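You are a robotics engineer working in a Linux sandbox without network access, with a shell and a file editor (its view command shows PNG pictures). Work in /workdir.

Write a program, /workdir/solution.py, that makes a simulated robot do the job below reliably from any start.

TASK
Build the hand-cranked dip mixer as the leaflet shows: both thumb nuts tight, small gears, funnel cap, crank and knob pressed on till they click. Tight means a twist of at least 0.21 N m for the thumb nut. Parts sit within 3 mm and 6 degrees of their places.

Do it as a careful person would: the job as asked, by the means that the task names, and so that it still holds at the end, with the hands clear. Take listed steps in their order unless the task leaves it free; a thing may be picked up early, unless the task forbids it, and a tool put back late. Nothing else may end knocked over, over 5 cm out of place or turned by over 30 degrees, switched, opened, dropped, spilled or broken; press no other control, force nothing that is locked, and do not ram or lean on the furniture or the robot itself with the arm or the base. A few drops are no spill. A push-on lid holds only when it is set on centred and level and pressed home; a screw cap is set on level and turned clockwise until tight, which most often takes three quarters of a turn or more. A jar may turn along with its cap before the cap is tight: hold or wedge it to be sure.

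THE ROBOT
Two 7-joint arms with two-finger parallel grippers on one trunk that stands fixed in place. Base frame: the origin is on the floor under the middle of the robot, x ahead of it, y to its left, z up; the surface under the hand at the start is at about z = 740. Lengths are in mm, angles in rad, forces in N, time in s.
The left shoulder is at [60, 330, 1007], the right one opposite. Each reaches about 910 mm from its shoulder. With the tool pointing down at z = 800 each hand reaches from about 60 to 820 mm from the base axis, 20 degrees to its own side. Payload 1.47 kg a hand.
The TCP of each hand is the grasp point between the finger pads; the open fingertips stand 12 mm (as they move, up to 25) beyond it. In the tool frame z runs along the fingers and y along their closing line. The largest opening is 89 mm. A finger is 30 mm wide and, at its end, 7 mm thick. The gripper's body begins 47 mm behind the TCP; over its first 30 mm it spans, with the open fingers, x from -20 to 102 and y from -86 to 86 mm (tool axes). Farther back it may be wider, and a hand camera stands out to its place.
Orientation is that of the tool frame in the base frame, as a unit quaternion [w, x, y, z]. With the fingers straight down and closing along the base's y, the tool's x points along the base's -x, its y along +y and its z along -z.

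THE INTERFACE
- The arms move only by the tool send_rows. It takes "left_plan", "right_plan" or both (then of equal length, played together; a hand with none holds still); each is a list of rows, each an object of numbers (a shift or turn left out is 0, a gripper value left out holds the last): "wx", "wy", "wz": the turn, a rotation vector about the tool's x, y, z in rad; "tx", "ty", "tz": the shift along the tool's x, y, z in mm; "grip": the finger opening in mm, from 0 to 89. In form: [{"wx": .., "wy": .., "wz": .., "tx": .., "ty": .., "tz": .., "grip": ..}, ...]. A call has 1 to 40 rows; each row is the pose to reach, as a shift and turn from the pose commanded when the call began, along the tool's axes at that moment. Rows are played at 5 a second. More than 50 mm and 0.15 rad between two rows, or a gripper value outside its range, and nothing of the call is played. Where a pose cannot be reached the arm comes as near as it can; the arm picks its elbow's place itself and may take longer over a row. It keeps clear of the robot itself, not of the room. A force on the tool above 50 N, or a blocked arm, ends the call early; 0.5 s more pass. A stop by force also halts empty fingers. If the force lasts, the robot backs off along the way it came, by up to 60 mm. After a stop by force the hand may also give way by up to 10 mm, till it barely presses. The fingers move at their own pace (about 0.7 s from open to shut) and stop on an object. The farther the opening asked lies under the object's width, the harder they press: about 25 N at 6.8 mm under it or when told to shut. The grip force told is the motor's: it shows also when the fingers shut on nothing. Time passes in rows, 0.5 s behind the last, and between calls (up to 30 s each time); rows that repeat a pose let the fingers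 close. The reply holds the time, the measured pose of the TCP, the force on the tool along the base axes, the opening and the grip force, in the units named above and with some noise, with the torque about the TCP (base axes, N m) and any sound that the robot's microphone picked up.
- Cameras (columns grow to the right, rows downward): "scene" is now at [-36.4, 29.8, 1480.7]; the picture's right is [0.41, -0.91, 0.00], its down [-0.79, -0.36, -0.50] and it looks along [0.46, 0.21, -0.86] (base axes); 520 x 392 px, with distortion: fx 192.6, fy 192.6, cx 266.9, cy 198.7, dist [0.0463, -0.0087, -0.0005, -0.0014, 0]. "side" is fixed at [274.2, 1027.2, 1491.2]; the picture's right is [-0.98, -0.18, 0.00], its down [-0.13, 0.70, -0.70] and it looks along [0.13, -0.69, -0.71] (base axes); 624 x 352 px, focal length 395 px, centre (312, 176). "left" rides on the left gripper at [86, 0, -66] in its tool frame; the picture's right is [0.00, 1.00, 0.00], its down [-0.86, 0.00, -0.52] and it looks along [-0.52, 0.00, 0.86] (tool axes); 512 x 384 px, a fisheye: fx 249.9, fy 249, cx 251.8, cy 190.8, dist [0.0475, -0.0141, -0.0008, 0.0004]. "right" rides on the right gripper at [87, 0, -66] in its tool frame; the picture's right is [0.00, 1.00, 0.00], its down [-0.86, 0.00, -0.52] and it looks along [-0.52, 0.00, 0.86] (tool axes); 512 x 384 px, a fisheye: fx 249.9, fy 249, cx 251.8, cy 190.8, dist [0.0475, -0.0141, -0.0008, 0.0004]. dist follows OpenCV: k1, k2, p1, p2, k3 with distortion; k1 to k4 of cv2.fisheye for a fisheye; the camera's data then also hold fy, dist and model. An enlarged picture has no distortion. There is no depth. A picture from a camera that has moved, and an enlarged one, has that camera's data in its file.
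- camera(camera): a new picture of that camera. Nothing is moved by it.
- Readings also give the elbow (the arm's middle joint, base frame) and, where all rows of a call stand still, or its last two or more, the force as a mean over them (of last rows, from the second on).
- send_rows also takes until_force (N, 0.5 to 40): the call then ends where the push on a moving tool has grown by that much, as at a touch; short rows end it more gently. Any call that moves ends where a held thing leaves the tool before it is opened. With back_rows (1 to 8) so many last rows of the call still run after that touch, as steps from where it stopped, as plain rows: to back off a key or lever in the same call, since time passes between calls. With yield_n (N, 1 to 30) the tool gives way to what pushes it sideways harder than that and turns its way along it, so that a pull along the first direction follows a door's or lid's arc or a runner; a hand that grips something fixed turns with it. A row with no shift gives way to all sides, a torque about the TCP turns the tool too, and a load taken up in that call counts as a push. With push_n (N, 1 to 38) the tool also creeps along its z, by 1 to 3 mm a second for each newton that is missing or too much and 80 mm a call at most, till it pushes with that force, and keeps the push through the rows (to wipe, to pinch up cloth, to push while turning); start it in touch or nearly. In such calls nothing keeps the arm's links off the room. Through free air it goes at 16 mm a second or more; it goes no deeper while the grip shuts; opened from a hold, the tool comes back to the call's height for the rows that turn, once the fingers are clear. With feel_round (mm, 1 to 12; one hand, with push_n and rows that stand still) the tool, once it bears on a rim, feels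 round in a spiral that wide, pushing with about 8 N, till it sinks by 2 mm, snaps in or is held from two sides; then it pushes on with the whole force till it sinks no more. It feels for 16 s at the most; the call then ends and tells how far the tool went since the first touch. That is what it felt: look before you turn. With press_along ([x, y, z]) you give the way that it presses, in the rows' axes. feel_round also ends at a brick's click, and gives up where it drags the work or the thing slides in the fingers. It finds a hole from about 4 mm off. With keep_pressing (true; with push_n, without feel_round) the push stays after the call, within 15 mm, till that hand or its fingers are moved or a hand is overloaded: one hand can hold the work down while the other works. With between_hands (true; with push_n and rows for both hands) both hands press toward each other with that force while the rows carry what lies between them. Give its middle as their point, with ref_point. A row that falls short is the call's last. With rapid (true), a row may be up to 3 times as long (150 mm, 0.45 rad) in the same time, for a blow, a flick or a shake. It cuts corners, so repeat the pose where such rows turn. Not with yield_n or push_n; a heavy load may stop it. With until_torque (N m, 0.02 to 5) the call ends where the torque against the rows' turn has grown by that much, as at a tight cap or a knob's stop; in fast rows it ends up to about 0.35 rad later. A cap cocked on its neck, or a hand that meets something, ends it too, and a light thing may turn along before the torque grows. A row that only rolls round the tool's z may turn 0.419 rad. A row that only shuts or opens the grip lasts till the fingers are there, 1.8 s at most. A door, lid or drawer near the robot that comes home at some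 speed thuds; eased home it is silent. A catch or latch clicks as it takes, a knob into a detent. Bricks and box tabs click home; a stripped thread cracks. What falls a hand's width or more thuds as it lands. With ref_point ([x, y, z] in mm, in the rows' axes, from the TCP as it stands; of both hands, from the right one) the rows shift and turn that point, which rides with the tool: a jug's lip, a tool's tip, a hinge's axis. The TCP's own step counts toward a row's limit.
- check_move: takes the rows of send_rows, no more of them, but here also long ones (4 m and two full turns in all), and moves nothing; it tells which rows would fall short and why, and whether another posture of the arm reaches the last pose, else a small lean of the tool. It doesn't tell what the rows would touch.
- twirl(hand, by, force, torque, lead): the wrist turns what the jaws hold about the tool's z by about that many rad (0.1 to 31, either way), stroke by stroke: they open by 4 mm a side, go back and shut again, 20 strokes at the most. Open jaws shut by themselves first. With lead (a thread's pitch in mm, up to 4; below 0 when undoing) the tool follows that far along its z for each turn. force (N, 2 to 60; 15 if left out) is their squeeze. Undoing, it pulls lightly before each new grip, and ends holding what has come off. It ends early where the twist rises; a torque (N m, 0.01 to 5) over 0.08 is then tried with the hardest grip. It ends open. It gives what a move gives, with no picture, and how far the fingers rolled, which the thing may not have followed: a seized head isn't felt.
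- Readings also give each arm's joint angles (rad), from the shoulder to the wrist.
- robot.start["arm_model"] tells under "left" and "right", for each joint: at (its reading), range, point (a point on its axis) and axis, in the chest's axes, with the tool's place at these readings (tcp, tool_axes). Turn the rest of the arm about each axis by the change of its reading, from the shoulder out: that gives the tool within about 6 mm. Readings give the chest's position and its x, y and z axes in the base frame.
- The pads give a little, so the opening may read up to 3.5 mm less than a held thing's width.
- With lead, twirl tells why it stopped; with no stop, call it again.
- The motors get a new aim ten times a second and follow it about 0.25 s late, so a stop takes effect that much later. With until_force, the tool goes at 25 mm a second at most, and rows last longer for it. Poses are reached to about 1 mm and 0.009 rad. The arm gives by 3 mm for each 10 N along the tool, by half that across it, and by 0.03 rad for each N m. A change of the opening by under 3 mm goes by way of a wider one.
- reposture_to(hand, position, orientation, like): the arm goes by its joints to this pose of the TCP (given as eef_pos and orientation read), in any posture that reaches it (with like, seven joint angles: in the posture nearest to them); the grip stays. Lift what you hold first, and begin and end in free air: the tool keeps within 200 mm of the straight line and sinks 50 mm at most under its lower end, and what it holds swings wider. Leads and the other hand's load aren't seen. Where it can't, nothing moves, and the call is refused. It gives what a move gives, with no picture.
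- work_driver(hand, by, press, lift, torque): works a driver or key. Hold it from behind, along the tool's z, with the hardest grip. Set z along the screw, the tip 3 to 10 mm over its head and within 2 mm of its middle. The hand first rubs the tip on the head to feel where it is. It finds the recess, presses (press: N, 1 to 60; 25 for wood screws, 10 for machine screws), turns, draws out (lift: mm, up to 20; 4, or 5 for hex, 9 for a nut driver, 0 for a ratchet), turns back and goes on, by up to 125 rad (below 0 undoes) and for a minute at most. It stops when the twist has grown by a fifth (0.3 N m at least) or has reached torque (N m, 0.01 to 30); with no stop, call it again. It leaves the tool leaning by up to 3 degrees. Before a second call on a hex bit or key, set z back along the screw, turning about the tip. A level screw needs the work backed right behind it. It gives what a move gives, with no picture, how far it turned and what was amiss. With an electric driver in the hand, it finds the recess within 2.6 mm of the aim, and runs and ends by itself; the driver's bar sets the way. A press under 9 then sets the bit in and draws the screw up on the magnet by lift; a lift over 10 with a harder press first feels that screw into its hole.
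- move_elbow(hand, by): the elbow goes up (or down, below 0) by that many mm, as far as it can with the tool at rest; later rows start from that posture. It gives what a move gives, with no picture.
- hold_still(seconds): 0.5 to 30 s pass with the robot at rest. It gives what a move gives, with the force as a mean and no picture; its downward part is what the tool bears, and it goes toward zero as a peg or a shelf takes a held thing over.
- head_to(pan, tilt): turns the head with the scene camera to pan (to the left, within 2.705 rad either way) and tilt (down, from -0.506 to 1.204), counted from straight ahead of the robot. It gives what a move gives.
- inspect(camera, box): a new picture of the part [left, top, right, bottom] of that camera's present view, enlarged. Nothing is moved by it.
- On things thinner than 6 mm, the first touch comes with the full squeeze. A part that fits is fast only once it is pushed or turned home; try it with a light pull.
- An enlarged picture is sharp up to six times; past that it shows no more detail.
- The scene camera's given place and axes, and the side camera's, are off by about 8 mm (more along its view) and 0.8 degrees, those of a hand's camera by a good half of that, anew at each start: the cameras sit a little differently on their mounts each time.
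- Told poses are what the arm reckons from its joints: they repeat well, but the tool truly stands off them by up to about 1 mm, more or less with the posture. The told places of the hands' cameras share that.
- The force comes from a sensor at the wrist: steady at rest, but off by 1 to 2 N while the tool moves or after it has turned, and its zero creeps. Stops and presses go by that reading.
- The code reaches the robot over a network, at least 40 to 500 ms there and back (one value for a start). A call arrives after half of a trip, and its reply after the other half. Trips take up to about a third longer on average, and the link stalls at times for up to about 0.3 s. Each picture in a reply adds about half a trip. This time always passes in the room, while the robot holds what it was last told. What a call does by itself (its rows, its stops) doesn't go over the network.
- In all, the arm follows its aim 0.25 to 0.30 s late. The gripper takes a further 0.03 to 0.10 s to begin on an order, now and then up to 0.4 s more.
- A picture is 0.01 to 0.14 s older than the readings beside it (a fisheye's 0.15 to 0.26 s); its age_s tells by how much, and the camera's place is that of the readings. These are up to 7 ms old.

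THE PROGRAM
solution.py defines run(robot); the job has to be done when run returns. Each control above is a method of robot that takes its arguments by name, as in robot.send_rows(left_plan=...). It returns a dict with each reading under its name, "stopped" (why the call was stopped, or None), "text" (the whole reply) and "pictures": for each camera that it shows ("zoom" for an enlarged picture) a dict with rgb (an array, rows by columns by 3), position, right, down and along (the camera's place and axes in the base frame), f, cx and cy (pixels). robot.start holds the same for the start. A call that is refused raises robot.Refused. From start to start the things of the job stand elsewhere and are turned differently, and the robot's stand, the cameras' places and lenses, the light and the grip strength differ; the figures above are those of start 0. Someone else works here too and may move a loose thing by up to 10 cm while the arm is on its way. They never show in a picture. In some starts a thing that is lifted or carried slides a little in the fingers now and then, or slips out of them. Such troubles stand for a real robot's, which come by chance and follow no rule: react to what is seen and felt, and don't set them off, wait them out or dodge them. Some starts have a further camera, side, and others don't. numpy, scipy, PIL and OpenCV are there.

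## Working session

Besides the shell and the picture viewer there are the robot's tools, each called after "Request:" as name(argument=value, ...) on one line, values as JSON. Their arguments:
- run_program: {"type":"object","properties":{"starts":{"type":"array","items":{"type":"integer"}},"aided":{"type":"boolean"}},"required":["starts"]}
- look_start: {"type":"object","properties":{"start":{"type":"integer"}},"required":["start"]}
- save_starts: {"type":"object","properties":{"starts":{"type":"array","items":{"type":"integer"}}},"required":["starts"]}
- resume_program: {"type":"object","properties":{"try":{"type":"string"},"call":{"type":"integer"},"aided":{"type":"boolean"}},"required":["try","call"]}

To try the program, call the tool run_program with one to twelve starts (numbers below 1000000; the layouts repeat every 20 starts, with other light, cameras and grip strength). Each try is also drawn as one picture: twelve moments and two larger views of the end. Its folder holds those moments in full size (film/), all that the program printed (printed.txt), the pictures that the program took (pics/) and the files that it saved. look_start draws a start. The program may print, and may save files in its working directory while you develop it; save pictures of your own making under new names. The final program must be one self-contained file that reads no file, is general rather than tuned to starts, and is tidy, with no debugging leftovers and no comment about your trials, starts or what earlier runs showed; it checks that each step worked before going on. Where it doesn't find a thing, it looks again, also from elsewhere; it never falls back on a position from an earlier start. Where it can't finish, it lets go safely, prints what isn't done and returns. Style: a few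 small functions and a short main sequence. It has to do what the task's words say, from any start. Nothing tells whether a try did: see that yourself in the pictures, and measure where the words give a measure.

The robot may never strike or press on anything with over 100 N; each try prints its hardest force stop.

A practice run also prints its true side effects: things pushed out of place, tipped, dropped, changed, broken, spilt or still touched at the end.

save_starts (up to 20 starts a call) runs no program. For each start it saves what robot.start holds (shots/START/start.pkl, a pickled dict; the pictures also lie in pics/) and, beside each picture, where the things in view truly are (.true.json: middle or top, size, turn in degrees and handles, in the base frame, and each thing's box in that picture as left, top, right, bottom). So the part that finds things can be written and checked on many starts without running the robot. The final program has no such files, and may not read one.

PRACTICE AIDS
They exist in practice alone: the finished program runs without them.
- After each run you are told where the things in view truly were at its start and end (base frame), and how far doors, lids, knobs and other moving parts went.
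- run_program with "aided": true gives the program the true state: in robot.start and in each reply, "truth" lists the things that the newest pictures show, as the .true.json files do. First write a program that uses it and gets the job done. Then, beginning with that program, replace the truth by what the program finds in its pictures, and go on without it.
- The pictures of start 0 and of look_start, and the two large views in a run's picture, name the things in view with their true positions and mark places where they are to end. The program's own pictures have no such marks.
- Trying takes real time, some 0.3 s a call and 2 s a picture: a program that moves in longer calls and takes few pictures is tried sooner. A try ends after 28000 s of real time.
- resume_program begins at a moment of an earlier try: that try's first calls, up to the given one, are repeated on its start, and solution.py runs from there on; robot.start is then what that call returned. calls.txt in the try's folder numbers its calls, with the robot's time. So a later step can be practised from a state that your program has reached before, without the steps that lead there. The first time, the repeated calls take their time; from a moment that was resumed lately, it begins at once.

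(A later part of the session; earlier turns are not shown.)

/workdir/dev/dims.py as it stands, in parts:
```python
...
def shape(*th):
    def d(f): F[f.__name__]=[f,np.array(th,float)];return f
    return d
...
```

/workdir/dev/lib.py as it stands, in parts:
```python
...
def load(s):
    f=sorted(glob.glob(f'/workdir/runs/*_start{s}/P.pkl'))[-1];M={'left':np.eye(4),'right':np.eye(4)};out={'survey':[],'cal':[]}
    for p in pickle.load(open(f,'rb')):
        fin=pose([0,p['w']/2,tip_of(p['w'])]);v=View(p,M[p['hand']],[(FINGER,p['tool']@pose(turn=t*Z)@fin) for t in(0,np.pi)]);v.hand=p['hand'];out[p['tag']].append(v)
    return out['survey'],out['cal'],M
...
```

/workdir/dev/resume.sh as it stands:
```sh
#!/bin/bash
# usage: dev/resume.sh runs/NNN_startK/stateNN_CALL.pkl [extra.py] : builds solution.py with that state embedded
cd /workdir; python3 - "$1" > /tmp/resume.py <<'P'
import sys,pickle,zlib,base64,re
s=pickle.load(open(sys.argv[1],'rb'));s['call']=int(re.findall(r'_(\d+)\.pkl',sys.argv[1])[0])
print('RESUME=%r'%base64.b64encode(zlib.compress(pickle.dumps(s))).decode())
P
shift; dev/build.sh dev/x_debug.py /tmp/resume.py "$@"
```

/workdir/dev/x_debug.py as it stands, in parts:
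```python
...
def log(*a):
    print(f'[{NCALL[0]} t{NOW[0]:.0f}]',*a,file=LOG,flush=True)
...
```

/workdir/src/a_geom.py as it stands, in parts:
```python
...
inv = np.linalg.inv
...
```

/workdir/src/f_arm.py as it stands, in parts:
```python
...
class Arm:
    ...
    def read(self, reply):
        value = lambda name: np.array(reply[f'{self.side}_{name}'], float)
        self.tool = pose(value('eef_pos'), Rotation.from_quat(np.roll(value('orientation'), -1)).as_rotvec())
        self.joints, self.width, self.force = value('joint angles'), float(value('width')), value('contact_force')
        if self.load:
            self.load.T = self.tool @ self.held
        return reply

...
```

```bash
cd /workdir; cut -c1-230 runs/013_start42/log.txt | grep -v "{'grip'" | sed -n 1,75p
```

```text
[117 t123]   fit#1 base 6 m 0.64 d [0.15 1.66 0.02] deg [-0.   -0.01 -1.42] at [492.35 224.24 740.02] tilt 0.0
[117 t123]   fit#2 base 1 m 0.60 d [ 0.07  0.01 -0.05] deg [ 0.   -0.01  0.  ] at [492.43 224.25 739.97] tilt 0.0
[117 t123]   fit#3 base 1 m 0.66 d [0.03 0.07 0.07] deg [0.   0.01 0.  ] at [492.37 224.31 740.09] tilt 0.0
[117 t123]   fit#4 base 1 m 0.64 d [ 0.07 -0.02 -0.01] deg [ 0.01 -0.02 -0.01] at [492.45 224.23 740.01] tilt 0.0
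[117 t123]   fit#5 base 1 m 0.63 d [-0.09  0.1  -0.02] deg [ 0.02  0.01 -0.01] at [492.26 224.37 740.  ] tilt 0.0
[117 t123]   fit#6 base 1 m 0.67 d [-0.06 -0.11  0.05] deg [0.   0.   0.02] at [492.28 224.12 740.07] tilt 0.0
[117 t123]   fit#7 base 1 m 0.60 d [ 0.06  0.02 -0.09] deg [-0.02 -0.03  0.01] at [492.45 224.24 739.93] tilt 0.0
[137 t154]   fit#8 base 6 m 0.63 d [ 0.82  0.2  -0.02] deg [-0.02  0.   -0.73] at [493.84 224.83 739.98] tilt 0.0
[137 t154]   fit#9 base 1 m 0.67 d [0.04 0.04 0.07] deg [ 0.01  0.01 -0.01] at [493.87 224.88 740.06] tilt 0.0
[137 t154]   fit#10 base 1 m 0.63 d [ 0.05 -0.07 -0.17] deg [ 0.01 -0.02  0.  ] at [493.92 224.77 739.81] tilt 0.0
[137 t154]   fit#11 base 1 m 0.55 d [0.08 0.02 0.14] deg [-0.01 -0.05  0.01] at [493.99 224.84 740.13] tilt 0.1
[137 t154]   fit#12 base 1 m 0.57 d [-0.02  0.    0.02] deg [-0.02 -0.01  0.  ] at [493.84 224.82 740.01] tilt 0.0
[137 t154]   fit#13 base 1 m 0.67 d [-0.07  0.06 -0.05] deg [ 0.   -0.03 -0.01] at [493.8  224.9  739.94] tilt 0.0
[137 t154]   fit#14 base 1 m 0.66 d [-0.03 -0.08 -0.1 ] deg [-0.01  0.01 -0.  ] at [493.8  224.74 739.88] tilt 0.0
[137 t154] update 32 44s missing [] new [('base', [492, 224, 813], 0), ('leaflet', [808, 250, 875], 60), ('rack', [634, -55, 779], 0), ('board', [481, -55, 755], 0), ('rails', [556, 574, 747], 0), ('deck', [519, 603, 775], 1), ('b
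[137 t154] ==== STEP 0 ring
[137 t154]  choose ring 0.9s left cost 3.7 tilt 0 w 10 G [-0.   43.   32.35]
[147 t199]   fit#15 ring 2 m 0.75 d [ 0.56 -0.56 -0.23] deg [0.64 0.52 0.88] at [436.79 424.45 740.23] tilt 0.3
[147 t199]  choose ring 1.3s left cost 3.7 tilt 0 w 10 G [ 0.   43.   32.35]
[151 t205]   fit#16 ring 1 m 0.76 d [-0.33  0.13  0.01] deg [-0.   -0.05  0.  ] at [436.46 424.57 740.24] tilt 0.3
[152 t206]     send_rows l 3 {'tx': -0.07, 'ty': 0.17, 'tz': 14.27} {'until_force': 5} -> [423.5 465.  778.9] F [0.1 0.  0.1] M [0.   0.01 0.  ] w 21.6 g 0.0   
[153 t208]     send_rows l 4 {'tx': -0.44, 'ty': -0.07, 'tz': 6.07} {'until_force': 4} -> [422.1 464.7 772.5] F [0.  0.2 0. ] M [-0.03 -0.01  0.  ] w 21.6 g 0.0   
[155 t210]     send_rows l 3 {'tx': -0.07, 'ty': -0.05, 'tz': -20.0}  -> [422.  464.9 792.7] F [-0.1  0.  -0.4] M [ 0.01 -0.01  0.  ] w 9.7 g 27.7   
[157 t211]   fit#17 ring 1 m 0.78 d [-0.7   0.35  0.25] deg [-0.19 -0.42  1.14] at [434.3  423.47 759.86] tilt 0.5
[165 t219]   fit#18 mixer 2 m 0.67 d [-0.2  -0.79  0.7 ] deg [ 0.   -0.02 -0.26] at [-0.97  1.49  0.53] tilt 0.0
[165 t219]   fit#19 base 2 m 0.67 d [-0.   -0.01  0.06] deg [ 0.   -0.03 -0.  ] at [492.23 223.64 740.75] tilt 0.1
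[172 t230]   fit#20 ring 1 m 0.80 d [0.58 0.88 0.35] deg [ 0.2   0.24 -1.54] at [492.13 221.34 780.69] tilt 0.3
[173 t230]     send_rows l 1 {'tx': -0.63, 'ty': -0.63, 'wz': 0.03}  -> [535.5 232.  813.6] F [-0.4  0.1 -0.5] M [-0.01 -0.07 -0.02] w 9.7 g 28.0   
[174 t231]     send_rows l 1 {'tx': 0.38, 'ty': -0.12}  -> [535.6 230.9 813.6] F [-0.3  0.5 -0.6] M [-0.07 -0.06 -0.01] w 9.7 g 28.3   
[175 t235]     send_rows l 14 {'tx': -0.82, 'ty': -0.07, 'tz': 27.85} {'until_force': 5} -> [535.7 232.3 788.8] F [ 0.2 -0.2  0.3] M [0.03 0.02 0.  ] w 9.7 g 28.1 stopped in row 14 (left hand): the force on the tool changed by as 
[177 t238]     send_rows l 4 {'tz': -25.0}  -> [535.2 232.5 813.2] F [-0.3 -0.1 -0.2] M [ 0.02 -0.03  0.  ] w 21.6 g 0.0   
[185 t244]   fit#21 ring 2 m 0.69 d [0.37 0.35 0.25] deg [ 0.21 -0.2   1.12] at [492.61 224.   756.  ] tilt 0.3
[185 t244] ==== STEP 1 bowl
[185 t244]  choose bowl 2.2s left cost 2.0 tilt 0 w 5 G [ 0.   49.01 76.51]
[194 t257]   fit#22 bowl 2 m 0.47 d [-0.05 -0.45 -0.62] deg [-0.12 -0.15 -0.41] at [636.81 420.   739.5 ] tilt 0.1
[194 t257]  choose bowl 1.4s left cost 2.0 tilt 0 w 5 G [ 0.   49.01 76.51]
[198 t263]   fit#23 bowl 1 m 0.44 d [-0.06  0.28  0.15] deg [ 0.32 -0.28 -0.  ] at [636.92 420.48 739.65] tilt 0.3
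[199 t265]     send_rows l 5 {'tx': -0.06, 'ty': 0.17, 'tz': 23.73} {'until_force': 5} -> [623.8 467.9 822.4] F [0.  0.1 0.1] M [-0.02  0.    0.01] w 16.4 g 0.1   
[200 t266]     send_rows l 4 {'tx': 0.25, 'ty': -0.14, 'tz': 6.5} {'until_force': 4} -> [624.6 467.7 815.8] F [0.1 0.  0.1] M [0.01 0.   0.  ] w 16.4 g 0.0   
[202 t268]     send_rows l 3 {'tx': 0.02, 'ty': 2.02, 'tz': -19.9}  -> [625.  467.4 836.2] F [ 0.2  0.1 -1.9] M [ 0.08  0.04 -0.01] w 6.4 g 27.9   
[204 t270]   fit#24 bowl 1 m 0.33 d [-0.51 -0.44  1.01] deg [4.04 0.73 1.24] at [635.18 425.23 754.71] tilt 4.5
[212 t278]   fit#25 mixer 2 m 0.64 d [-0.31  0.25  0.25] deg [-0.01  0.02 -0.16] at [-1.25  1.44  0.5 ] tilt 0.0
[212 t278]   fit#26 ring 2 m 0.72 d [-0.05 -0.1  -0.03] deg [0.02 0.13 0.  ] at [492.23 224.15 756.22] tilt 0.3
[217 t284]   fit#27 bowl 1 m 0.40 d [ 0.33 -0.98 -2.34] deg [ 1.87 -0.62 -0.84] at [495.42 225.3  782.35] tilt 1.9
[218 t285]     send_rows l 1 {'tx': -0.59, 'ty': 1.01, 'tz': 0.17, 'wx': -0.03, 'wz': 0.02}  -> [536.5 244.8 858.5] F [-0.2  0.  -2.7] M [ 0.04 -0.09 -0.01] w 6.4 g 28.0   
[219 t286]     send_rows l 1 {'tx': -0.09, 'ty': 0.04}  -> [536.4 244.9 858.8] F [-0.3  0.1 -2.2] M [ 0.03 -0.12  0.  ] w 6.4 g 28.1   
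[220 t289]     send_rows l 13 {'tx': 0.13, 'ty': -4.88, 'tz': 24.83} {'until_force': 5} -> [537.1 245.  836.6] F [-0.6  0.4  2.7] M [-0.03  0.   -0.02] w 6.4 g 27.5   
[222 t292]     send_rows l 5 {'tz': -35.0}  -> [542.3 247.7 868.2] F [ 0.  -0.1 -0.1] M [ 0.02 -0.01 -0.01] w 18.1 g 0.1   
[228 t297]   fit#28 bowl 2 m 0.50 d [ 0.34 -0.65 -0.78] deg [-0.25 -0.11 -0.33] at [492.63 223.32 760.43] tilt 0.3
[228 t297] ==== STEP 2 deck
[228 t297]  choose deck 0.9s left cost 1.4 tilt 0 w 12 G [ 0.   30.7  43.92]
[237 t310]   fit#29 deck 2 m 0.83 d [-0.32 -0.31  0.97] deg [-0.09  0.77 -0.12] at [522.41 603.36 754.03] tilt 0.4
[237 t310]  choose deck 0.2s left cost 1.4 tilt 0 w 12 G [ 0.   30.7  43.92]
[241 t314]   fit#30 deck 1 m 0.81 d [ 0.23 -0.01 -0.35] deg [-0.07 -0.13 -0.07] at [522.69 603.32 753.69] tilt 0.2
[242 t316]     send_rows l 6 {'tx': 0.19, 'ty': 0.11, 'tz': 28.83} {'until_force': 5} -> [492.  601.7 804.1] F [ 0.   0.  -0.1] M [0. 0. 0.] w 23.9 g 0.1   
[243 t317]     send_rows l 4 {'tx': -0.3, 'ty': -0.02, 'tz': 6.03} {'until_force': 4} -> [491.9 601.1 798.2] F [ 0.1 -0.1  0. ] M [0.01 0.03 0.01] w 23.9 g 0.1   
[245 t319]     send_rows l 3 {'tx': 0.03, 'ty': -0.08, 'tz': -20.0}  -> [491.6 600.8 818.7] F [ 0.1  0.  -2.2] M [0.   0.07 0.  ] w 12.0 g 27.9   
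[247 t320]   fit#31 deck 1 m 0.76 d [ 0.5  -1.28  1.  ] deg [ 0.28 -0.03  0.2 ] at [520.62 602.9  773.11] tilt 0.5
[258 t334]   fit#32 mixer 2 m 0.46 d [0.62 0.34 0.92] deg [-0.16 -0.02  0.2 ] at [ 1.76 -3.75  1.35] tilt 0.2
[258 t334]   fit#33 base 2 m 0.47 d [ 0.84  0.02 -1.3 ] deg [ 0.02  0.32 -0.01] at [492.88 224.   740.61] tilt 0.3
[262 t338]   fit#34 deck 1 m 0.77 d [ 0.85  1.92 -0.31] deg [-0.42 -0.12 -0.99] at [490.98 222.79 902.02] tilt 0.6
[263 t339]     send_rows l 1 {'tx': -1.41, 'ty': -1.93, 'tz': -0.02, 'wz': 0.01}  -> [524.9 223.1 946.2] F [-0.1 -0.2 -2.2] M [ 0.02 -0.06 -0.01] w 12.0 g 27.7   
[264 t340]     send_rows l 1 {'tx': -0.15, 'ty': 0.08}  -> [525.3 223.3 946.6] F [-0.2 -0.2 -2.1] M [ 0.04 -0.07  0.  ] w 12.0 g 28.0   
[265 t348]     send_rows l 35 {'tx': -0.39, 'ty': 0.58, 'tz': 68.51} {'until_force': 5} -> [524.1 223.3 880.4] F [ 0.3  0.  -1.7] M [-0.01 -0.01  0.01] w 12.0 g 27.7 stopped in row 35 (left hand): the force on the tool changed by 
[267 t351]     send_rows l 5 {'tz': -35.0}  -> [524.1 223.7 915. ] F [ 0.3  0.  -0.1] M [0.   0.05 0.01] w 24.4 g 0.2   
[273 t356]   fit#35 deck 2 m 0.74 d [-0.52 -0.16 -1.18] deg [ 0.06 -0.36 -0.13] at [492.93 224.08 835.4 ] tilt 0.1
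[273 t356] ==== STEP 3 whisk
[273 t356]  choose whisk 2.5s left cost 2.4 tilt 0 w 11.8 G [ -0.     0.   104.91]
[280 t367]   fit#36 whisk 2 m 0.53 d [ 0.29 -0.09  0.08] deg [ 0.18 -1.06 -0.17] at [603.24  64.12 746.49] tilt 3.7
[280 t367]  choose whisk 0.7s left cost 2.5 tilt 0 w 11.8 G [ -0.     0.   104.91]
[284 t372]   fit#37 whisk 1 m 0.65 d [ 0.1  -0.54 -0.09] deg [0.16 0.16 0.  ] at [603.21  63.7  746.39] tilt 3.5
[285 t373]     send_rows l 3 {'tx': 0.05, 'ty': 0.11, 'tz': 13.96} {'until_force': 5} -> [597.   68.3 857.4] F [ 0.1 -0.1  0.2] M [0.01 0.02 0.01] w 24.4 g 0.0   
[286 t374]     send_rows l 4 {'tx': 0.28, 'ty': -0.13, 'tz': 6.25} {'until_force': 4} -> [598.5  68.3 850.8] F [ 0.1  0.  -0.2] M [0.   0.01 0.  ] w 24.4 g 0.0   
[288 t378]     send_rows l 11 {'tx': 5.49, 'ty': -0.53, 'tz': -79.81}  -> [597.7  67.9 931.1] F [ 0.2  0.1 -1. ] M [-0.02  0.02  0.  ] w 12.0 g 27.7   
[290 t380]   fit#38 whisk 1 m 0.48 d [ 0.54  1.06 -0.17] deg [-0.16  1.74  0.02] at [604.7   60.11 826.56] tilt 5.7
```

View /workdir/runs/013_start42/film.png

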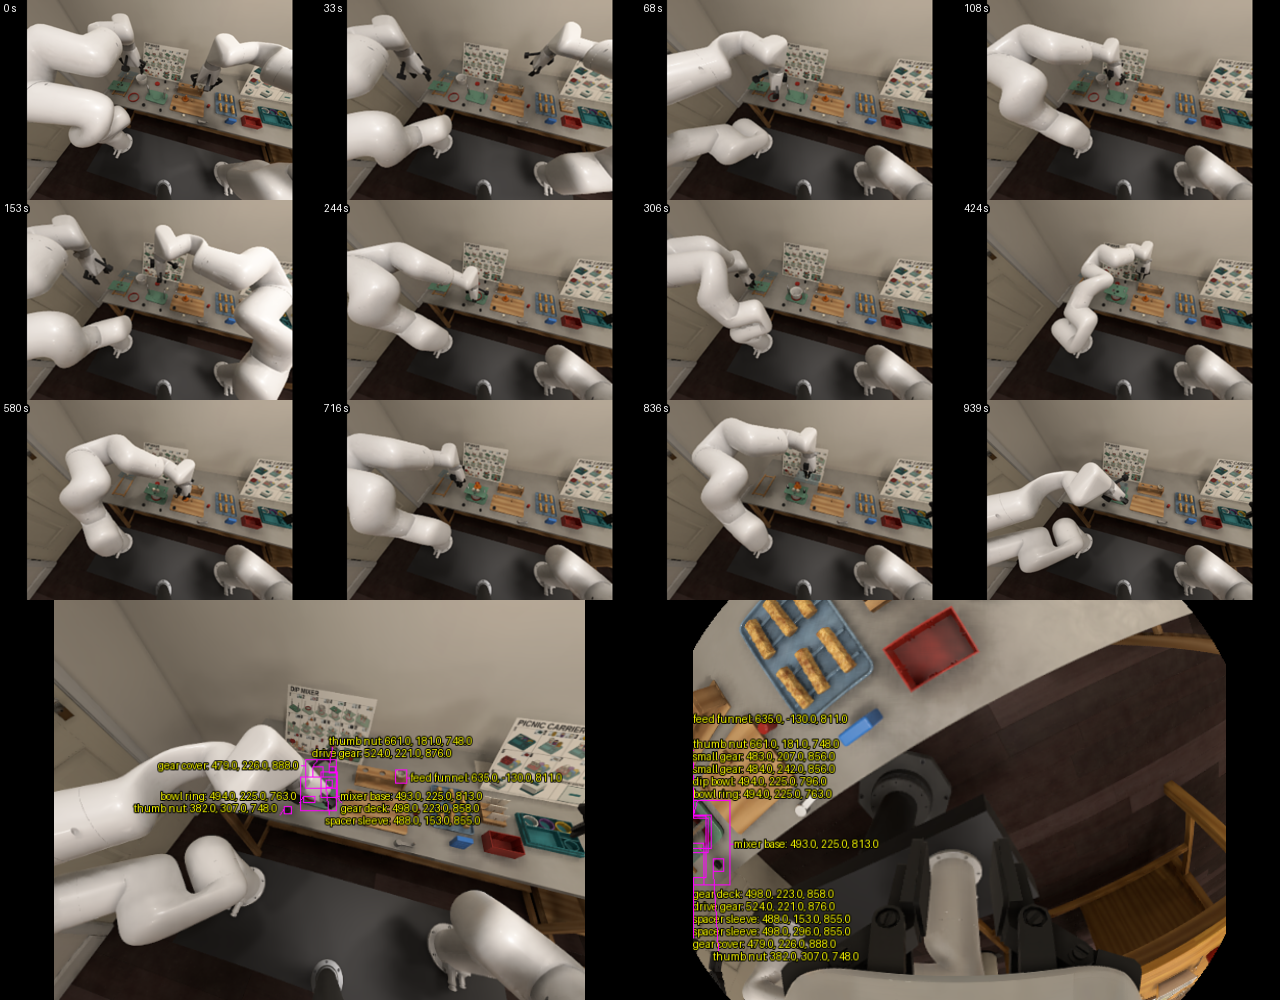

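```bash
cd /workdir && cat > dev/lg.sh <<'E'
#!/bin/bash
# compact log: dev/lg.sh RUN [from-step] [to-step]
awk -v a="${2:--1}" -v b="${3:-99}" 'BEGIN{s=-1} /==== STEP/{s=$5} s>=a && s<=b' /workdir/runs/$1*/log.txt | grep -v "{'grip'" | sed -E "s/stopped in row ([0-9]+) \((left|right) hand\): the force on the tool changed by as.*/STOP\1/; s/send_rows //; s/'//g; s/ +/ /g; s/\[ /[/g; s/ \]/]/g; s/until_force/uf/; s/ g [0-9.]+//; s/ t[0-9]+\]/]/" | cut -c1-${W:-200}
E
chmod +x dev/lg.sh; dev/lg.sh 013_start42 3 99 | grep -v -E "choose|\] [lr] 1 \{|uf: 5\} -> .* w [0-9.]+ $" | sed -E 's/ M \[[^]]*\]//' | cut -c1-170
```

```text
[273] ==== STEP 3 whisk
[280] fit#36 whisk 2 m 0.53 d [0.29 -0.09 0.08] deg [0.18 -1.06 -0.17] at [603.24 64.12 746.49] tilt 3.7
[284] fit#37 whisk 1 m 0.65 d [0.1 -0.54 -0.09] deg [0.16 0.16 0.] at [603.21 63.7 746.39] tilt 3.5
[286] l 4 {tx: 0.28, ty: -0.13, tz: 6.25} {uf: 4} -> [598.5 68.3 850.8] F [0.1 0. -0.2] w 24.4 
[288] l 11 {tx: 5.49, ty: -0.53, tz: -79.81} -> [597.7 67.9 931.1] F [0.2 0.1 -1.] w 12.0 
[290] fit#38 whisk 1 m 0.48 d [0.54 1.06 -0.17] deg [-0.16 1.74 0.02] at [604.7 60.11 826.56] tilt 5.7
[298] fit#39 mixer 2 m 0.43 d [0.11 -0.22 0.25] deg [-0. -0.03 -0.12] at [0.08 0.8 -0.03] tilt 0.0
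[298] fit#40 deck 2 m 0.50 d [0.06 -0.05 0.11] deg [-0.04 -0.07 -0.02] at [493.07 223.79 835.79] tilt 0.2
[301] fit#41 whisk 1 m 0.58 d [0.11 -0.38 -0.57] deg [0.45 -3.6 0.] at [479.7 243.08 852.46] tilt 3.8
[304] l 40 {tx: -3.09, ty: -0.89, tz: 83.92} {uf: 5} -> [484.8 243.2 876.9] F [-0.1 0. 0.3] w 12.0 STOP40
[306] l 4 {tz: -25.0} -> [483.2 243. 902.] F [0. -0.1 -0.2] w 23.7 
[312] fit#42 whisk 2 m 0.65 d [-0.53 -0.05 0.65] deg [-0.21 -0.03 -0.22] at [484.24 241.71 771.88] tilt 0.4
[312] ==== STEP 4 whisk
[319] fit#43 whisk 2 m 0.48 d [-1.3 0.41 -0.76] deg [1.62 2.1 -0.04] at [687.42 42.92 740.65] tilt 0.7
[323] fit#44 whisk 1 m 0.62 d [0.67 0.1 -0.24] deg [0.16 0.2 -0.] at [687.93 43.14 740.41] tilt 0.5
[325] l 4 {tx: 0.43, ty: 0.08, tz: 6.25} {uf: 4} -> [687. 44.3 843.5] F [-0.1 0.2 0.1] w 23.7 
[327] l 3 {tx: 0.08, ty: 0.2, tz: -20.0} -> [687.4 43. 863.] F [0.1 -0.1 -0.6] w 12.0 
[329] fit#45 whisk 1 m 0.57 d [1.74 0.5 0.] deg [0.34 -1.03 0.02] at [688.08 41.89 760.91] tilt 0.8
[339] fit#46 mixer 2 m 0.49 d [0.35 0.17 -0.23] deg [0. 0.1 0.32] at [0.06 -2.47 0.59] tilt 0.1
[339] fit#47 deck 2 m 0.63 d [0.01 -0.01 -0.02] deg [-0.03 0.11 -0.02] at [493.31 224.01 835.49] tilt 0.1
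[344] fit#48 whisk 1 m 0.60 d [0.9 -1.14 -0.47] deg [0.05 -0.22 -0.43] at [481.11 207.51 851.38] tilt 0.5
[347] l 40 {tx: -1.87, ty: -0.17, tz: 83.35} {uf: 5} -> [482.6 204.2 875.] F [0.1 0.1 0.] w 12.0 STOP39
[349] l 4 {tz: -25.0} -> [482.6 203.8 900.4] F [-0.1 0. 0.] w 23.9 
[357] fit#49 whisk 2 m 0.60 d [-0.01 -1.8 0.59] deg [-0.06 -0.86 -0.14] at [482.67 205.33 771.62] tilt 0.6
[357] ==== STEP 5 small_gear
[364] fit#50 small_gear 2 m 0.71 d [-0.76 -1.4 -0.55] deg [-1.24 1.84 -0.13] at [369.18 -39.95 739.81] tilt 1.7
[368] fit#51 small_gear 1 m 0.61 d [-0.06 0.38 0.12] deg [-0.07 -0.05 0.] at [369.13 -39.58 739.93] tilt 1.7
[370] l 4 {tx: -0.63, ty: -0.33, tz: 6.54} {uf: 4} -> [370.2 -39.8 776.1] F [0. -0.1 0.] w 31.6 
[372] l 3 {tx: -0.48, tz: -19.99} -> [369.7 -39.9 796.1] F [0.1 0.1 -0.2] w 20.4 
[374] fit#52 small_gear 1 m 0.60 d [0.33 0.53 0.38] deg [-0.12 0.32 0.03] at [369.29 -40.58 759.24] tilt 1.2
[381] fit#53 mixer 2 m 0.43 d [0.07 -1. 1.06] deg [-0.01 0. 0.08] at [0.38 -1.87 1.13] tilt 0.0
[381] fit#54 whisk 2 m 0.51 d [-0.1 -0.04 -0.05] deg [0.01 -0.01 -0.] at [484.26 240.86 772.66] tilt 0.4
[384] fit#55 small_gear 1 m 0.51 d [-0.25 0.24 -0.09] deg [-0.08 0.01 0.05] at [484.28 240.23 877.23] tilt 0.3
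[387] l 17 {tx: 0.18, tz: 32.97, wx: 0.01} {uf: 5} -> [485. 241.9 882.9] F [0.3 0.1 0.5] w 20.4 STOP17
[388] l 8 {tx: 0.1, ty: 0.02, tz: 8.0} {uf: 9} -> [485. 242. 882.9] F [-0.3 0.2 0.6] w 20.4 STOP6
[389] l 8 {tx: 0.1, ty: 0.02, tz: 8.0} {uf: 9} -> [485.1 241.9 882.9] F [-0.2 0.1 0.5] w 20.4 STOP6
[390] l 8 {tx: 0.1, ty: 0.02, tz: 8.0} {uf: 9} -> [485.2 241.9 882.9] F [-0.1 0.1 0.1] w 20.4 STOP6
[392] l 3 {tz: -20.0} -> [485.4 241.8 903.5] F [-0.1 0.2 -0.2] w 32.3 
[400] fit#56 small_gear 2 m 0.70 d [-0.15 -0.23 -1.07] deg [0.48 1.49 0.01] at [484.23 241.15 846.09] tilt 1.8
[400] ==== STEP 6 small_gear
[409] fit#57 small_gear 2 m 0.60 d [-0.61 -0.55 -0.69] deg [-0.54 3.56 0.1] at [611.71 151.74 740.25] tilt 1.4
[413] fit#58 small_gear 1 m 0.57 d [0.07 -0.12 0.06] deg [0.1 0.08 -0.] at [611.77 151.64 740.31] tilt 1.3
[415] l 3 {tx: -0.03, ty: 0.34, tz: 5.48} {uf: 4} -> [612. 152.2 777.4] F [-0.1 0.1 0.2] w 32.3 
[417] l 3 {tx: 0.06, ty: 0.48, tz: -19.99} -> [611.6 152.4 797.4] F [-0.2 0.1 -0.1] w 20.4 
[419] fit#59 small_gear 1 m 0.55 d [0.49 0.86 0.79] deg [-0.08 -0.59 0.02] at [611.52 150.69 759.86] tilt 1.5
[428] fit#60 mixer 2 m 0.38 d [0.18 1.07 -1.28] deg [-0.01 0.01 -0.01] at [-0.04 0.94 -1.12] tilt 0.0
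[428] fit#61 whisk 2 m 0.54 d [-0.02 0.11 0.2] deg [0.01 0.03 -0.] at [482.88 205.5 771.62] tilt 0.5
[431] fit#62 small_gear 1 m 0.56 d [-0.01 -1.53 -0.03] deg [0.68 -0.57 -0.1] at [480.1 206.18 875.96] tilt 1.2
[434] l 17 {tx: 0.38, ty: -0.22, tz: 32.84} {uf: 5} -> [482.5 205. 883.6] F [0. 0. -0.2] w 20.4 STOP17
[435] l 8 {tx: -0.07, ty: -0.09, tz: 8.0} {uf: 9} -> [483. 205. 883.6] F [-0.3 0.1 0.3] w 20.4 STOP7
[436] l 9 {tx: -0.07, ty: -0.09, tz: 8.0} {uf: 9} -> [483. 205. 883.6] F [-0.1 0.2 0.4] w 20.4 STOP7
[437] l 9 {tx: -0.07, ty: -0.09, tz: 8.0} {uf: 9} -> [483.1 205.7 883.6] F [0.2 -0.2 0.3] w 20.4 STOP7
[439] l 4 {tz: -25.0} -> [482.4 206.3 909.] F [0.1 0.2 -0.1] w 32.3 
[445] fit#63 small_gear 2 m 0.51 d [0.84 0.85 1.13] deg [-0.57 0.43 -0.02] at [483.01 206.51 847.25] tilt 1.1
[445] ==== STEP 7 washer
[456] fit#64 washer 2 m 0.51 d [-0.24 -0.88 0.42] deg [1.7 3.21 0.14] at [533.66 52.24 758.72] tilt 0.8
[460] fit#65 washer 1 m 0.66 d [0.2 0.13 0.08] deg [-0.08 0.04 0.] at [533.85 52.37 758.8] tilt 0.8
[462] l 4 {tx: -0.19, ty: 0.19, tz: 6.09} {uf: 4} -> [534.2 52.7 783.6] F [0. 0. -0.1] w 41.2 
[464] l 4 {tx: -0.32, ty: -0.13, tz: -25.0} -> [534.1 52.1 808.8] F [0. -0.1 -0.3] w 30.0 
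[466] fit#66 washer 1 m 0.62 d [-0.35 -0.31 -0.87] deg [0.35 0.09 -0.] at [533.48 52.1 784.58] tilt 0.9
[473] fit#67 mixer 2 m 0.45 d [-0.19 -1.21 0.39] deg [0.03 0.01 0.12] at [0.1 -1.76 0.36] tilt 0.0
[473] fit#68 deck 2 m 0.69 d [0.05 0.07 -0.14] deg [0.02 0.08 -0.03] at [493.37 222.94 835.58] tilt 0.2
[476] fit#69 washer 1 m 0.64 d [0.14 0.69 -0.35] deg [0.05 0.26 -0.05] at [523.87 220.12 892.92] tilt 0.1
[479] l 27 {tx: 0.84, ty: -0.6, tz: 53.69} {uf: 5} -> [524.2 221. 868.] F [-0.3 0.2 0.8] w 30.0 STOP27
[481] l 4 {tz: -25.0} -> [524.4 222. 893.3] F [0. -0.1 0.2] w 42.0 
[489] fit#70 washer 2 m 0.49 d [-0.56 -0.47 -0.16] deg [1.75 1.09 0.26] at [523.38 220.3 842.36] tilt 2.2
[489] ==== STEP 8 drive_gear
[498] fit#71 drive_gear 2 m 0.72 d [-0.56 -1.04 -0.77] deg [-0.39 0.22 -0.04] at [532.64 -29.83 749.44] tilt 0.1
[504] fit#72 drive_gear 1 m 0.72 d [0.01 0.33 0.24] deg [0.1 -0.03 -0.] at [532.66 -29.45 749.69] tilt 0.1
[506] l 4 {tx: 0.33, ty: -0.02, tz: 5.99} {uf: 4} -> [533. -29.5 792.1] F [-0.1 -0.1 0.] w 34.0 
[508] l 3 {tx: 0.06, ty: 0.07, tz: -20.0} -> [532.8 -29.7 812.3] F [0. 0.1 -0.5] w 21.1 
[510] fit#73 drive_gear 1 m 0.53 d [-0.18 0.83 0.22] deg [0.02 0.01 -0.] at [532.17 -30.31 769.12] tilt 0.2
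[516] fit#74 mixer 2 m 0.53 d [0.06 0.4 -0.13] deg [-0. -0.09 -0.2] at [0.63 2.17 -0.91] tilt 0.1
[516] fit#75 deck 2 m 0.71 d [-0.34 -0.18 -0.13] deg [0. -0.06 -0.04] at [493.21 223.29 835.24] tilt 0.1
[519] fit#76 drive_gear 1 m 0.51 d [-0.51 -0.71 -0.21] deg [0.07 -0.19 0.06] at [522.68 222.27 892.63] tilt 0.4
[522] l 25 {tx: -0.38, ty: -0.54, tz: 48.26} {uf: 5} -> [524.6 221.3 890.3] F [-0.6 -0.1 0.8] w 21.1 STOP25
[524] l 6 {tz: -45.0} -> [524.3 222. 934.9] F [0. -0.2 -0.1] w 32.8 
[531] fit#77 drive_gear 2 m 0.70 d [-0.19 -0.58 0.56] deg [0.25 -0.39 -0.1] at [523.81 220.47 847.83] tilt 0.2
[531] ==== STEP 9 sleeve
[539] fit#78 sleeve 2 m 0.51 d [-0.72 -0.03 0.35] deg [-0.44 0.59 -0.05] at [694.17 195.75 740.38] tilt 0.9
[543] fit#79 sleeve 1 m 0.58 d [0.1 -0.19 -0.01] deg [0.1 -0.11 -0.] at [694.29 195.58 740.37] tilt 0.7
[545] l 4 {tx: -1.41, ty: -0.6, tz: 6.42} {uf: 4} -> [694. 195.5 772.5] F [0. -0.2 0.] w 31.6 
[547] l 3 {ty: 0.41, tz: -20.0} -> [693.7 195.6 792.1] F [-0.1 -0.4 -0.4] w 20.0 
[549] fit#80 sleeve 1 m 0.50 d [0.5 1.48 -0.14] deg [0.34 0.33 -0.01] at [692.53 194.05 759.88] tilt 0.9
[558] fit#81 mixer 2 m 0.52 d [-0.69 -0.63 0.42] deg [-0. -0.04 0.02] at [0. -0.87 0.12] tilt 0.0
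[558] fit#82 base 2 m 0.54 d [-0.99 0.98 -0.17] deg [0.09 -0.04 -0.01] at [491.94 223.92 740.75] tilt 0.2
[561] fit#83 sleeve 1 m 0.53 d [-0.52 -0.58 -0.73] deg [0.37 -0.75 -0.02] at [496.54 297.62 899.47] tilt 0.9
[564] l 30 {tx: -1.42, ty: -1.61, tz: 58.95} {uf: 5} -> [498.3 296.6 875.4] F [0.1 -0.1 0.2] w 20.0 STOP30
[566] l 6 {tz: -40.0} -> [497.6 297.8 915.4] F [-0.2 -0.1 -0.1] w 32.1 
[574] fit#84 sleeve 2 m 0.51 d [-0.35 0.18 0.84] deg [-0.03 -0.22 -0.06] at [497.24 295.96 844.54] tilt 0.1
[574] ==== STEP 10 sleeve
[586] fit#85 sleeve 2 m 0.47 d [1.3 -0.25 -0.07] deg [-1.07 -0.32 -0.07] at [368.89 152.6 739.98] tilt 1.1
[590] fit#86 sleeve 1 m 0.68 d [-0.3 -0.04 -0.03] deg [0.07 -0.01 0.] at [368.59 152.58 739.95] tilt 1.0
[592] r 3 {tx: 0.05, ty: -0.37, tz: 5.74} {uf: 4} -> [368.2 152.7 772.5] F [-0.4 -0.5 -0.1] w 31.6 
[594] r 3 {tx: -0.39, ty: -0.23, tz: -19.99} -> [368.3 152.8 792.2] F [0. 0.3 -0.2] w 20.0 
[596] fit#87 sleeve 1 m 0.77 d [0.46 -0.13 -0.29] deg [-0.43 0.67 0.03] at [368.09 152.5 759.99] tilt 0.5
[603] fit#88 mixer 2 m 0.65 d [1.37 1.18 -0.96] deg [0.01 -0. 0.66] at [3.21 -4.15 -1.04] tilt 0.0
[603] fit#89 base 2 m 0.68 d [-0.19 -0.24 -0.15] deg [-0.04 -0.04 -0.] at [492.42 224.86 739.62] tilt 0.1
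[606] fit#90 sleeve 1 m 0.70 d [0.87 0.2 0.11] deg [0.04 -0.06 0.03] at [488.3 154.43 897.26] tilt 0.1
[611] r 4 {tz: -30.0} -> [487.6 152.5 902.6] F [0.4 -0.1 -0.4] w 32.1 
[619] fit#91 sleeve 2 m 0.52 d [-0.39 -0.48 1.15] deg [0.16 -0.06 -0.02] at [487.82 152.66 843.84] tilt 0.1
[619] ==== STEP 11 cover
[630] fit#92 cover 2 m 0.48 d [-1.06 -0.1 1.53] deg [-0.58 1.77 -0.03] at [692.83 595.95 754.7] tilt 0.5
[634] fit#93 cover 1 m 0.44 d [0.34 0.07 -0.04] deg [0.26 0.06 0.09] at [693.16 596.08 754.66] tilt 0.5
[636] l 4 {tx: -0.32, ty: -0.5, tz: 6.29} {uf: 4} -> [693.8 596.1 786.1] F [0.2 0.1 0.2] w 22.8 
[638] l 3 {tx: -0.2, ty: 0.05, tz: -20.0} -> [693.5 595.9 806.] F [0. 0.1 -1.4] w 12.0 
[640] fit#94 cover 1 m 0.43 d [-0.65 -0.18 -0.41] deg [0.22 0.47 0.04] at [693.31 595.64 774.81] tilt 0.1
[647] fit#95 mixer 2 m 0.50 d [-0.3 -0.42 -0.03] deg [-0.04 0.06 -0.69] at [-3.83 4.93 0.61] tilt 0.1
[647] fit#96 base 2 m 0.46 d [0.33 -0.16 0.3] deg [-0.46 0.06 -0.02] at [492.19 223.17 739.9] tilt 0.6
[650] fit#97 cover 1 m 0.52 d [-2.34 0.02 -0.17] deg [-0.41 0.31 -0.06] at [491.57 223.98 917.01] tilt 0.9
[653] l 27 {tx: 1.38, ty: -0.74, tz: 52.81} {uf: 5} -> [495.3 223.9 935.1] F [0.2 0.3 0.6] w 12.0 STOP10
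[654] l 2 {} {push_n: 8, feel_round: 3, press_along: [0.02, -0.01, 1.0]} -> [496.1 224.9 932.2] F [-2.7 -1.2 8.2] w 12.0 {the left tool went since the first touch: [-0.1,
[655] l 19 {tx: -0.24, ty: -0.37, tz: 37.49} {uf: 5} -> [496.6 226. 930.7] F [-0.1 -0.1 -0.3] w 12.0 STOP4
[657] l 4 {tz: -30.0} -> [495.4 227.1 960.8] F [-0.1 0.1 -0.1] w 24.4 
[663] fit#98 cover 2 m 0.41 d [7.05 1.68 5.12] deg [9.14 5.06 -1.39] at [498.92 227.83 872.58] tilt 10.1
[663] ==== STEP 12 nut
[671] fit#99 nut 2 m 0.34 d [0.32 -0.98 1.13] deg [0.98 2.79 -0.29] at [413.11 45.97 751.07] tilt 4.4
[675] fit#100 nut 1 m 0.37 d [0.13 -0.12 -0.16] deg [-0.09 -0.03 0.01] at [413.24 45.83 750.91] tilt 4.4
[677] l 3 {tx: 0.47, ty: -0.05, tz: 5.85} {uf: 4} -> [415.8 46.2 784.8] F [0. 0. 0.] w 40.5 
[679] l 3 {tx: -1.48, ty: 0.06, tz: -19.95} -> [415.5 46.2 804.8] F [0. 0. -0.4] w 29.5 
[681] fit#101 nut 1 m 0.35 d [0.41 0.51 0.77] deg [-0.24 1.3 0.03] at [413.78 45.56 770.61] tilt 3.0
[686] fit#102 nut 1 m 0.32 d [0.4 0.13 -0.07] deg [0.58 0.33 -0.07] at [660.7 179.97 760.02] tilt 0.8
[689] l 12 {tx: 0.84, ty: -0.53, tz: 23.1} {uf: 3} -> [660.6 181. 775.] F [0. -0.1 0.2] w 29.5 STOP12
[691] l 3 {tz: -20.0} -> [661.2 181.3 795.7] F [0. 0. -0.2] w 41.6 
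[709] update 5 1s missing [] new []
[724] update 5 1s missing [] new []
[724] TROUBLE the nut had to be put down for a better grip
[724] Traceback (most recent call last):
 File "solution.py", line 1262, in run
 try: _run(Spy(robot))
 ~~~~^^^^^^^^^^^^
 File "solution.py", line 1186, in run
 builder.build_in(step)
 ~~~~~~~~~~~~~~~~^^^^^^
 File "solution.py", line 1246, in build_in
 return _build(self,step)
 File "solution.py", line 1151, in build_in
 raise Trouble(fthe {step.kind} had to be put down for a better grip)
<run_path>.Trouble: the nut had to be put down for a better grip

[724] END
```

```bash
cd /workdir && export OMP_NUM_THREADS=1 OPENBLAS_NUM_THREADS=1; grep -E "^\[(387|388|389|434|435|654|653) " runs/013_start42/log.txt | cut -c150-900; python3 - <<'E'
exec(open('/workdir/dev/lib.py').read())
P=pickle.load(open(glob.glob('/workdir/runs/012_start36/P.pkl')[0],'rb'))
for p in P[:4]+P[-12:]:
    T=np.eye(4);T[:3,:3]=np.c_[p['right'],p['down'],p['along']];T[:3,3]=p['position'];L=inv(p['tool'])@T
    print(p['hand'],L[:3,3],p['tool'][:3,3])
E
grep -v '^  ' dev/t_scene.log
```

```text
 20.4 g 27.8 stopped in row 17 (left hand): the force on the tool changed by as much as was asked; the commanded pose now lies on the row's line, as far along as the tool got {'heard': 'snap', 'stopped in row 17 (left hand)': "the force on the tool changed by as much as was asked; the commanded pose now lies on the row's line, as far along as the tool got"} ['heard: snap', "stopped in row 17 (left hand): the force on the tool changed by as much as was asked; the commanded pose now lies on the row's line, as far along as the tool got"]
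4 g 28.0 stopped in row 6 (left hand): the force on the tool changed by as much as was asked; the commanded pose now lies on the row's line, as far along as the tool got {'stopped in row 6 (left hand)': "the force on the tool changed by as much as was asked; the commanded pose now lies on the row's line, as far along as the tool got"} ["stopped in row 6 (left hand): the force on the tool changed by as much as was asked; the commanded pose now lies on the row's line, as far along as the tool got"]
4 g 27.8 stopped in row 6 (left hand): the force on the tool changed by as much as was asked; the commanded pose now lies on the row's line, as far along as the tool got {'stopped in row 6 (left hand)': "the force on the tool changed by as much as was asked; the commanded pose now lies on the row's line, as far along as the tool got"} ["stopped in row 6 (left hand): the force on the tool changed by as much as was asked; the commanded pose now lies on the row's line, as far along as the tool got"]
1] w 20.4 g 27.9 stopped in row 17 (left hand): the force on the tool changed by as much as was asked; the commanded pose now lies on the row's line, as far along as the tool got {'heard': 'snap', 'stopped in row 17 (left hand)': "the force on the tool changed by as much as was asked; the commanded pose now lies on the row's line, as far along as the tool got"} ['heard: snap', "stopped in row 17 (left hand): the force on the tool changed by as much as was asked; the commanded pose now lies on the row's line, as far along as the tool got"]
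 w 20.4 g 28.0 stopped in row 7 (left hand): the force on the tool changed by as much as was asked; the commanded pose now lies on the row's line, as far along as the tool got {'stopped in row 7 (left hand)': "the force on the tool changed by as much as was asked; the commanded pose now lies on the row's line, as far along as the tool got"} ["stopped in row 7 (left hand): the force on the tool changed by as much as was asked; the commanded pose now lies on the row's line, as far along as the tool got"]
w 12.0 g 27.7 stopped in row 10 (left hand): the force on the tool changed by as much as was asked; the commanded pose now lies on the row's line, as far along as the tool got {'stopped in row 10 (left hand)': "the force on the tool changed by as much as was asked; the commanded pose now lies on the row's line, as far along as the tool got"} ["stopped in row 10 (left hand): the force on the tool changed by as much as was asked; the commanded pose now lies on the row's line, as far along as the tool got"]
-0.22 -0.04] w 12.0 g 28.1  {'the left tool went since the first touch': [-0.1, 0.8, -2.1]} ['the left tool went since the first touch: [-0.1, 0.8, -2.1]']
left [ 86.67   1.18 -66.86] [ 333.2   60.3 1031.4]
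left [ 85.85   0.79 -67.14] [ 438.7   94.2 1035. ]
left [ 85.5    0.36 -67.2 ] [ 532.5  118.9 1039.5]
left [ 85.61  -0.22 -67.28] [ 617.4  127.6 1036.7]
left [ 86.08   0.94 -66.73] [397.8  98.  950.2]
left [ 86.04  -0.89 -66.96] [397.8  97.6 950.2]
left [ 87.81  -0.08 -66.9 ] [397.6  97.6 950.1]
left [ 87.61  -0.07 -66.9 ] [ 398.3   97.7 1039.7]
left [ 85.84  -1.2  -66.96] [ 397.9   97.4 1039.8]
left [ 85.99   1.06 -66.93] [ 398.2   97.8 1040.1]
right [ 86.44  -0.05 -67.34] [398.   97.  949.7]
right [ 86.09  -0.13 -67.16] [398.1  97.3 949.9]
right [ 86.15  -0.1  -67.2 ] [398.2  97.2 950. ]
right [ 86.34  -0.24 -66.8 ] [ 398.5   97.5 1040.2]
right [ 86.37   0.06 -66.96] [ 398.4   97.2 1039.8]
right [ 86.7   -0.24 -66.95] [ 398.7   97.4 1040. ]
46 52 [] []
29 47 [] []
34 60 [] []
40 59 [] []
21 51 [] []
22 64 [] []
43 64 [] ['washer e2 tilt 11/0']
24 43 [] []
25 55 [] []
Traceback (most recent call last):
IndexError: index 0 is out of bounds for axis 0 with size 0
```

```bash
cd /workdir && cat > dev/sh.py <<'E'
# contact sheet: python3 dev/sh.py RUN n n n ...  (fit numbers)
import sys,glob,cv2,numpy as np
d=glob.glob(f'/workdir/runs/{sys.argv[1]}*')[0];t=[]
for n in sys.argv[2:]:
    im=cv2.imread(f'{d}/fit{int(n):03d}.jpg');t+=[im[:,i:i+400] for i in range(0,im.shape[1],400)]
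while len(t)%4: t.append(t[0]*0)
cv2.imwrite('/workdir/dev/o.png',np.vstack([np.hstack(t[i:i+4]) for i in range(0,len(t),4)]))
E
python3 dev/sh.py 013_start42 92 94 97 95 98 99 101 102 59 62 24 27
```

```text
(no output)
```

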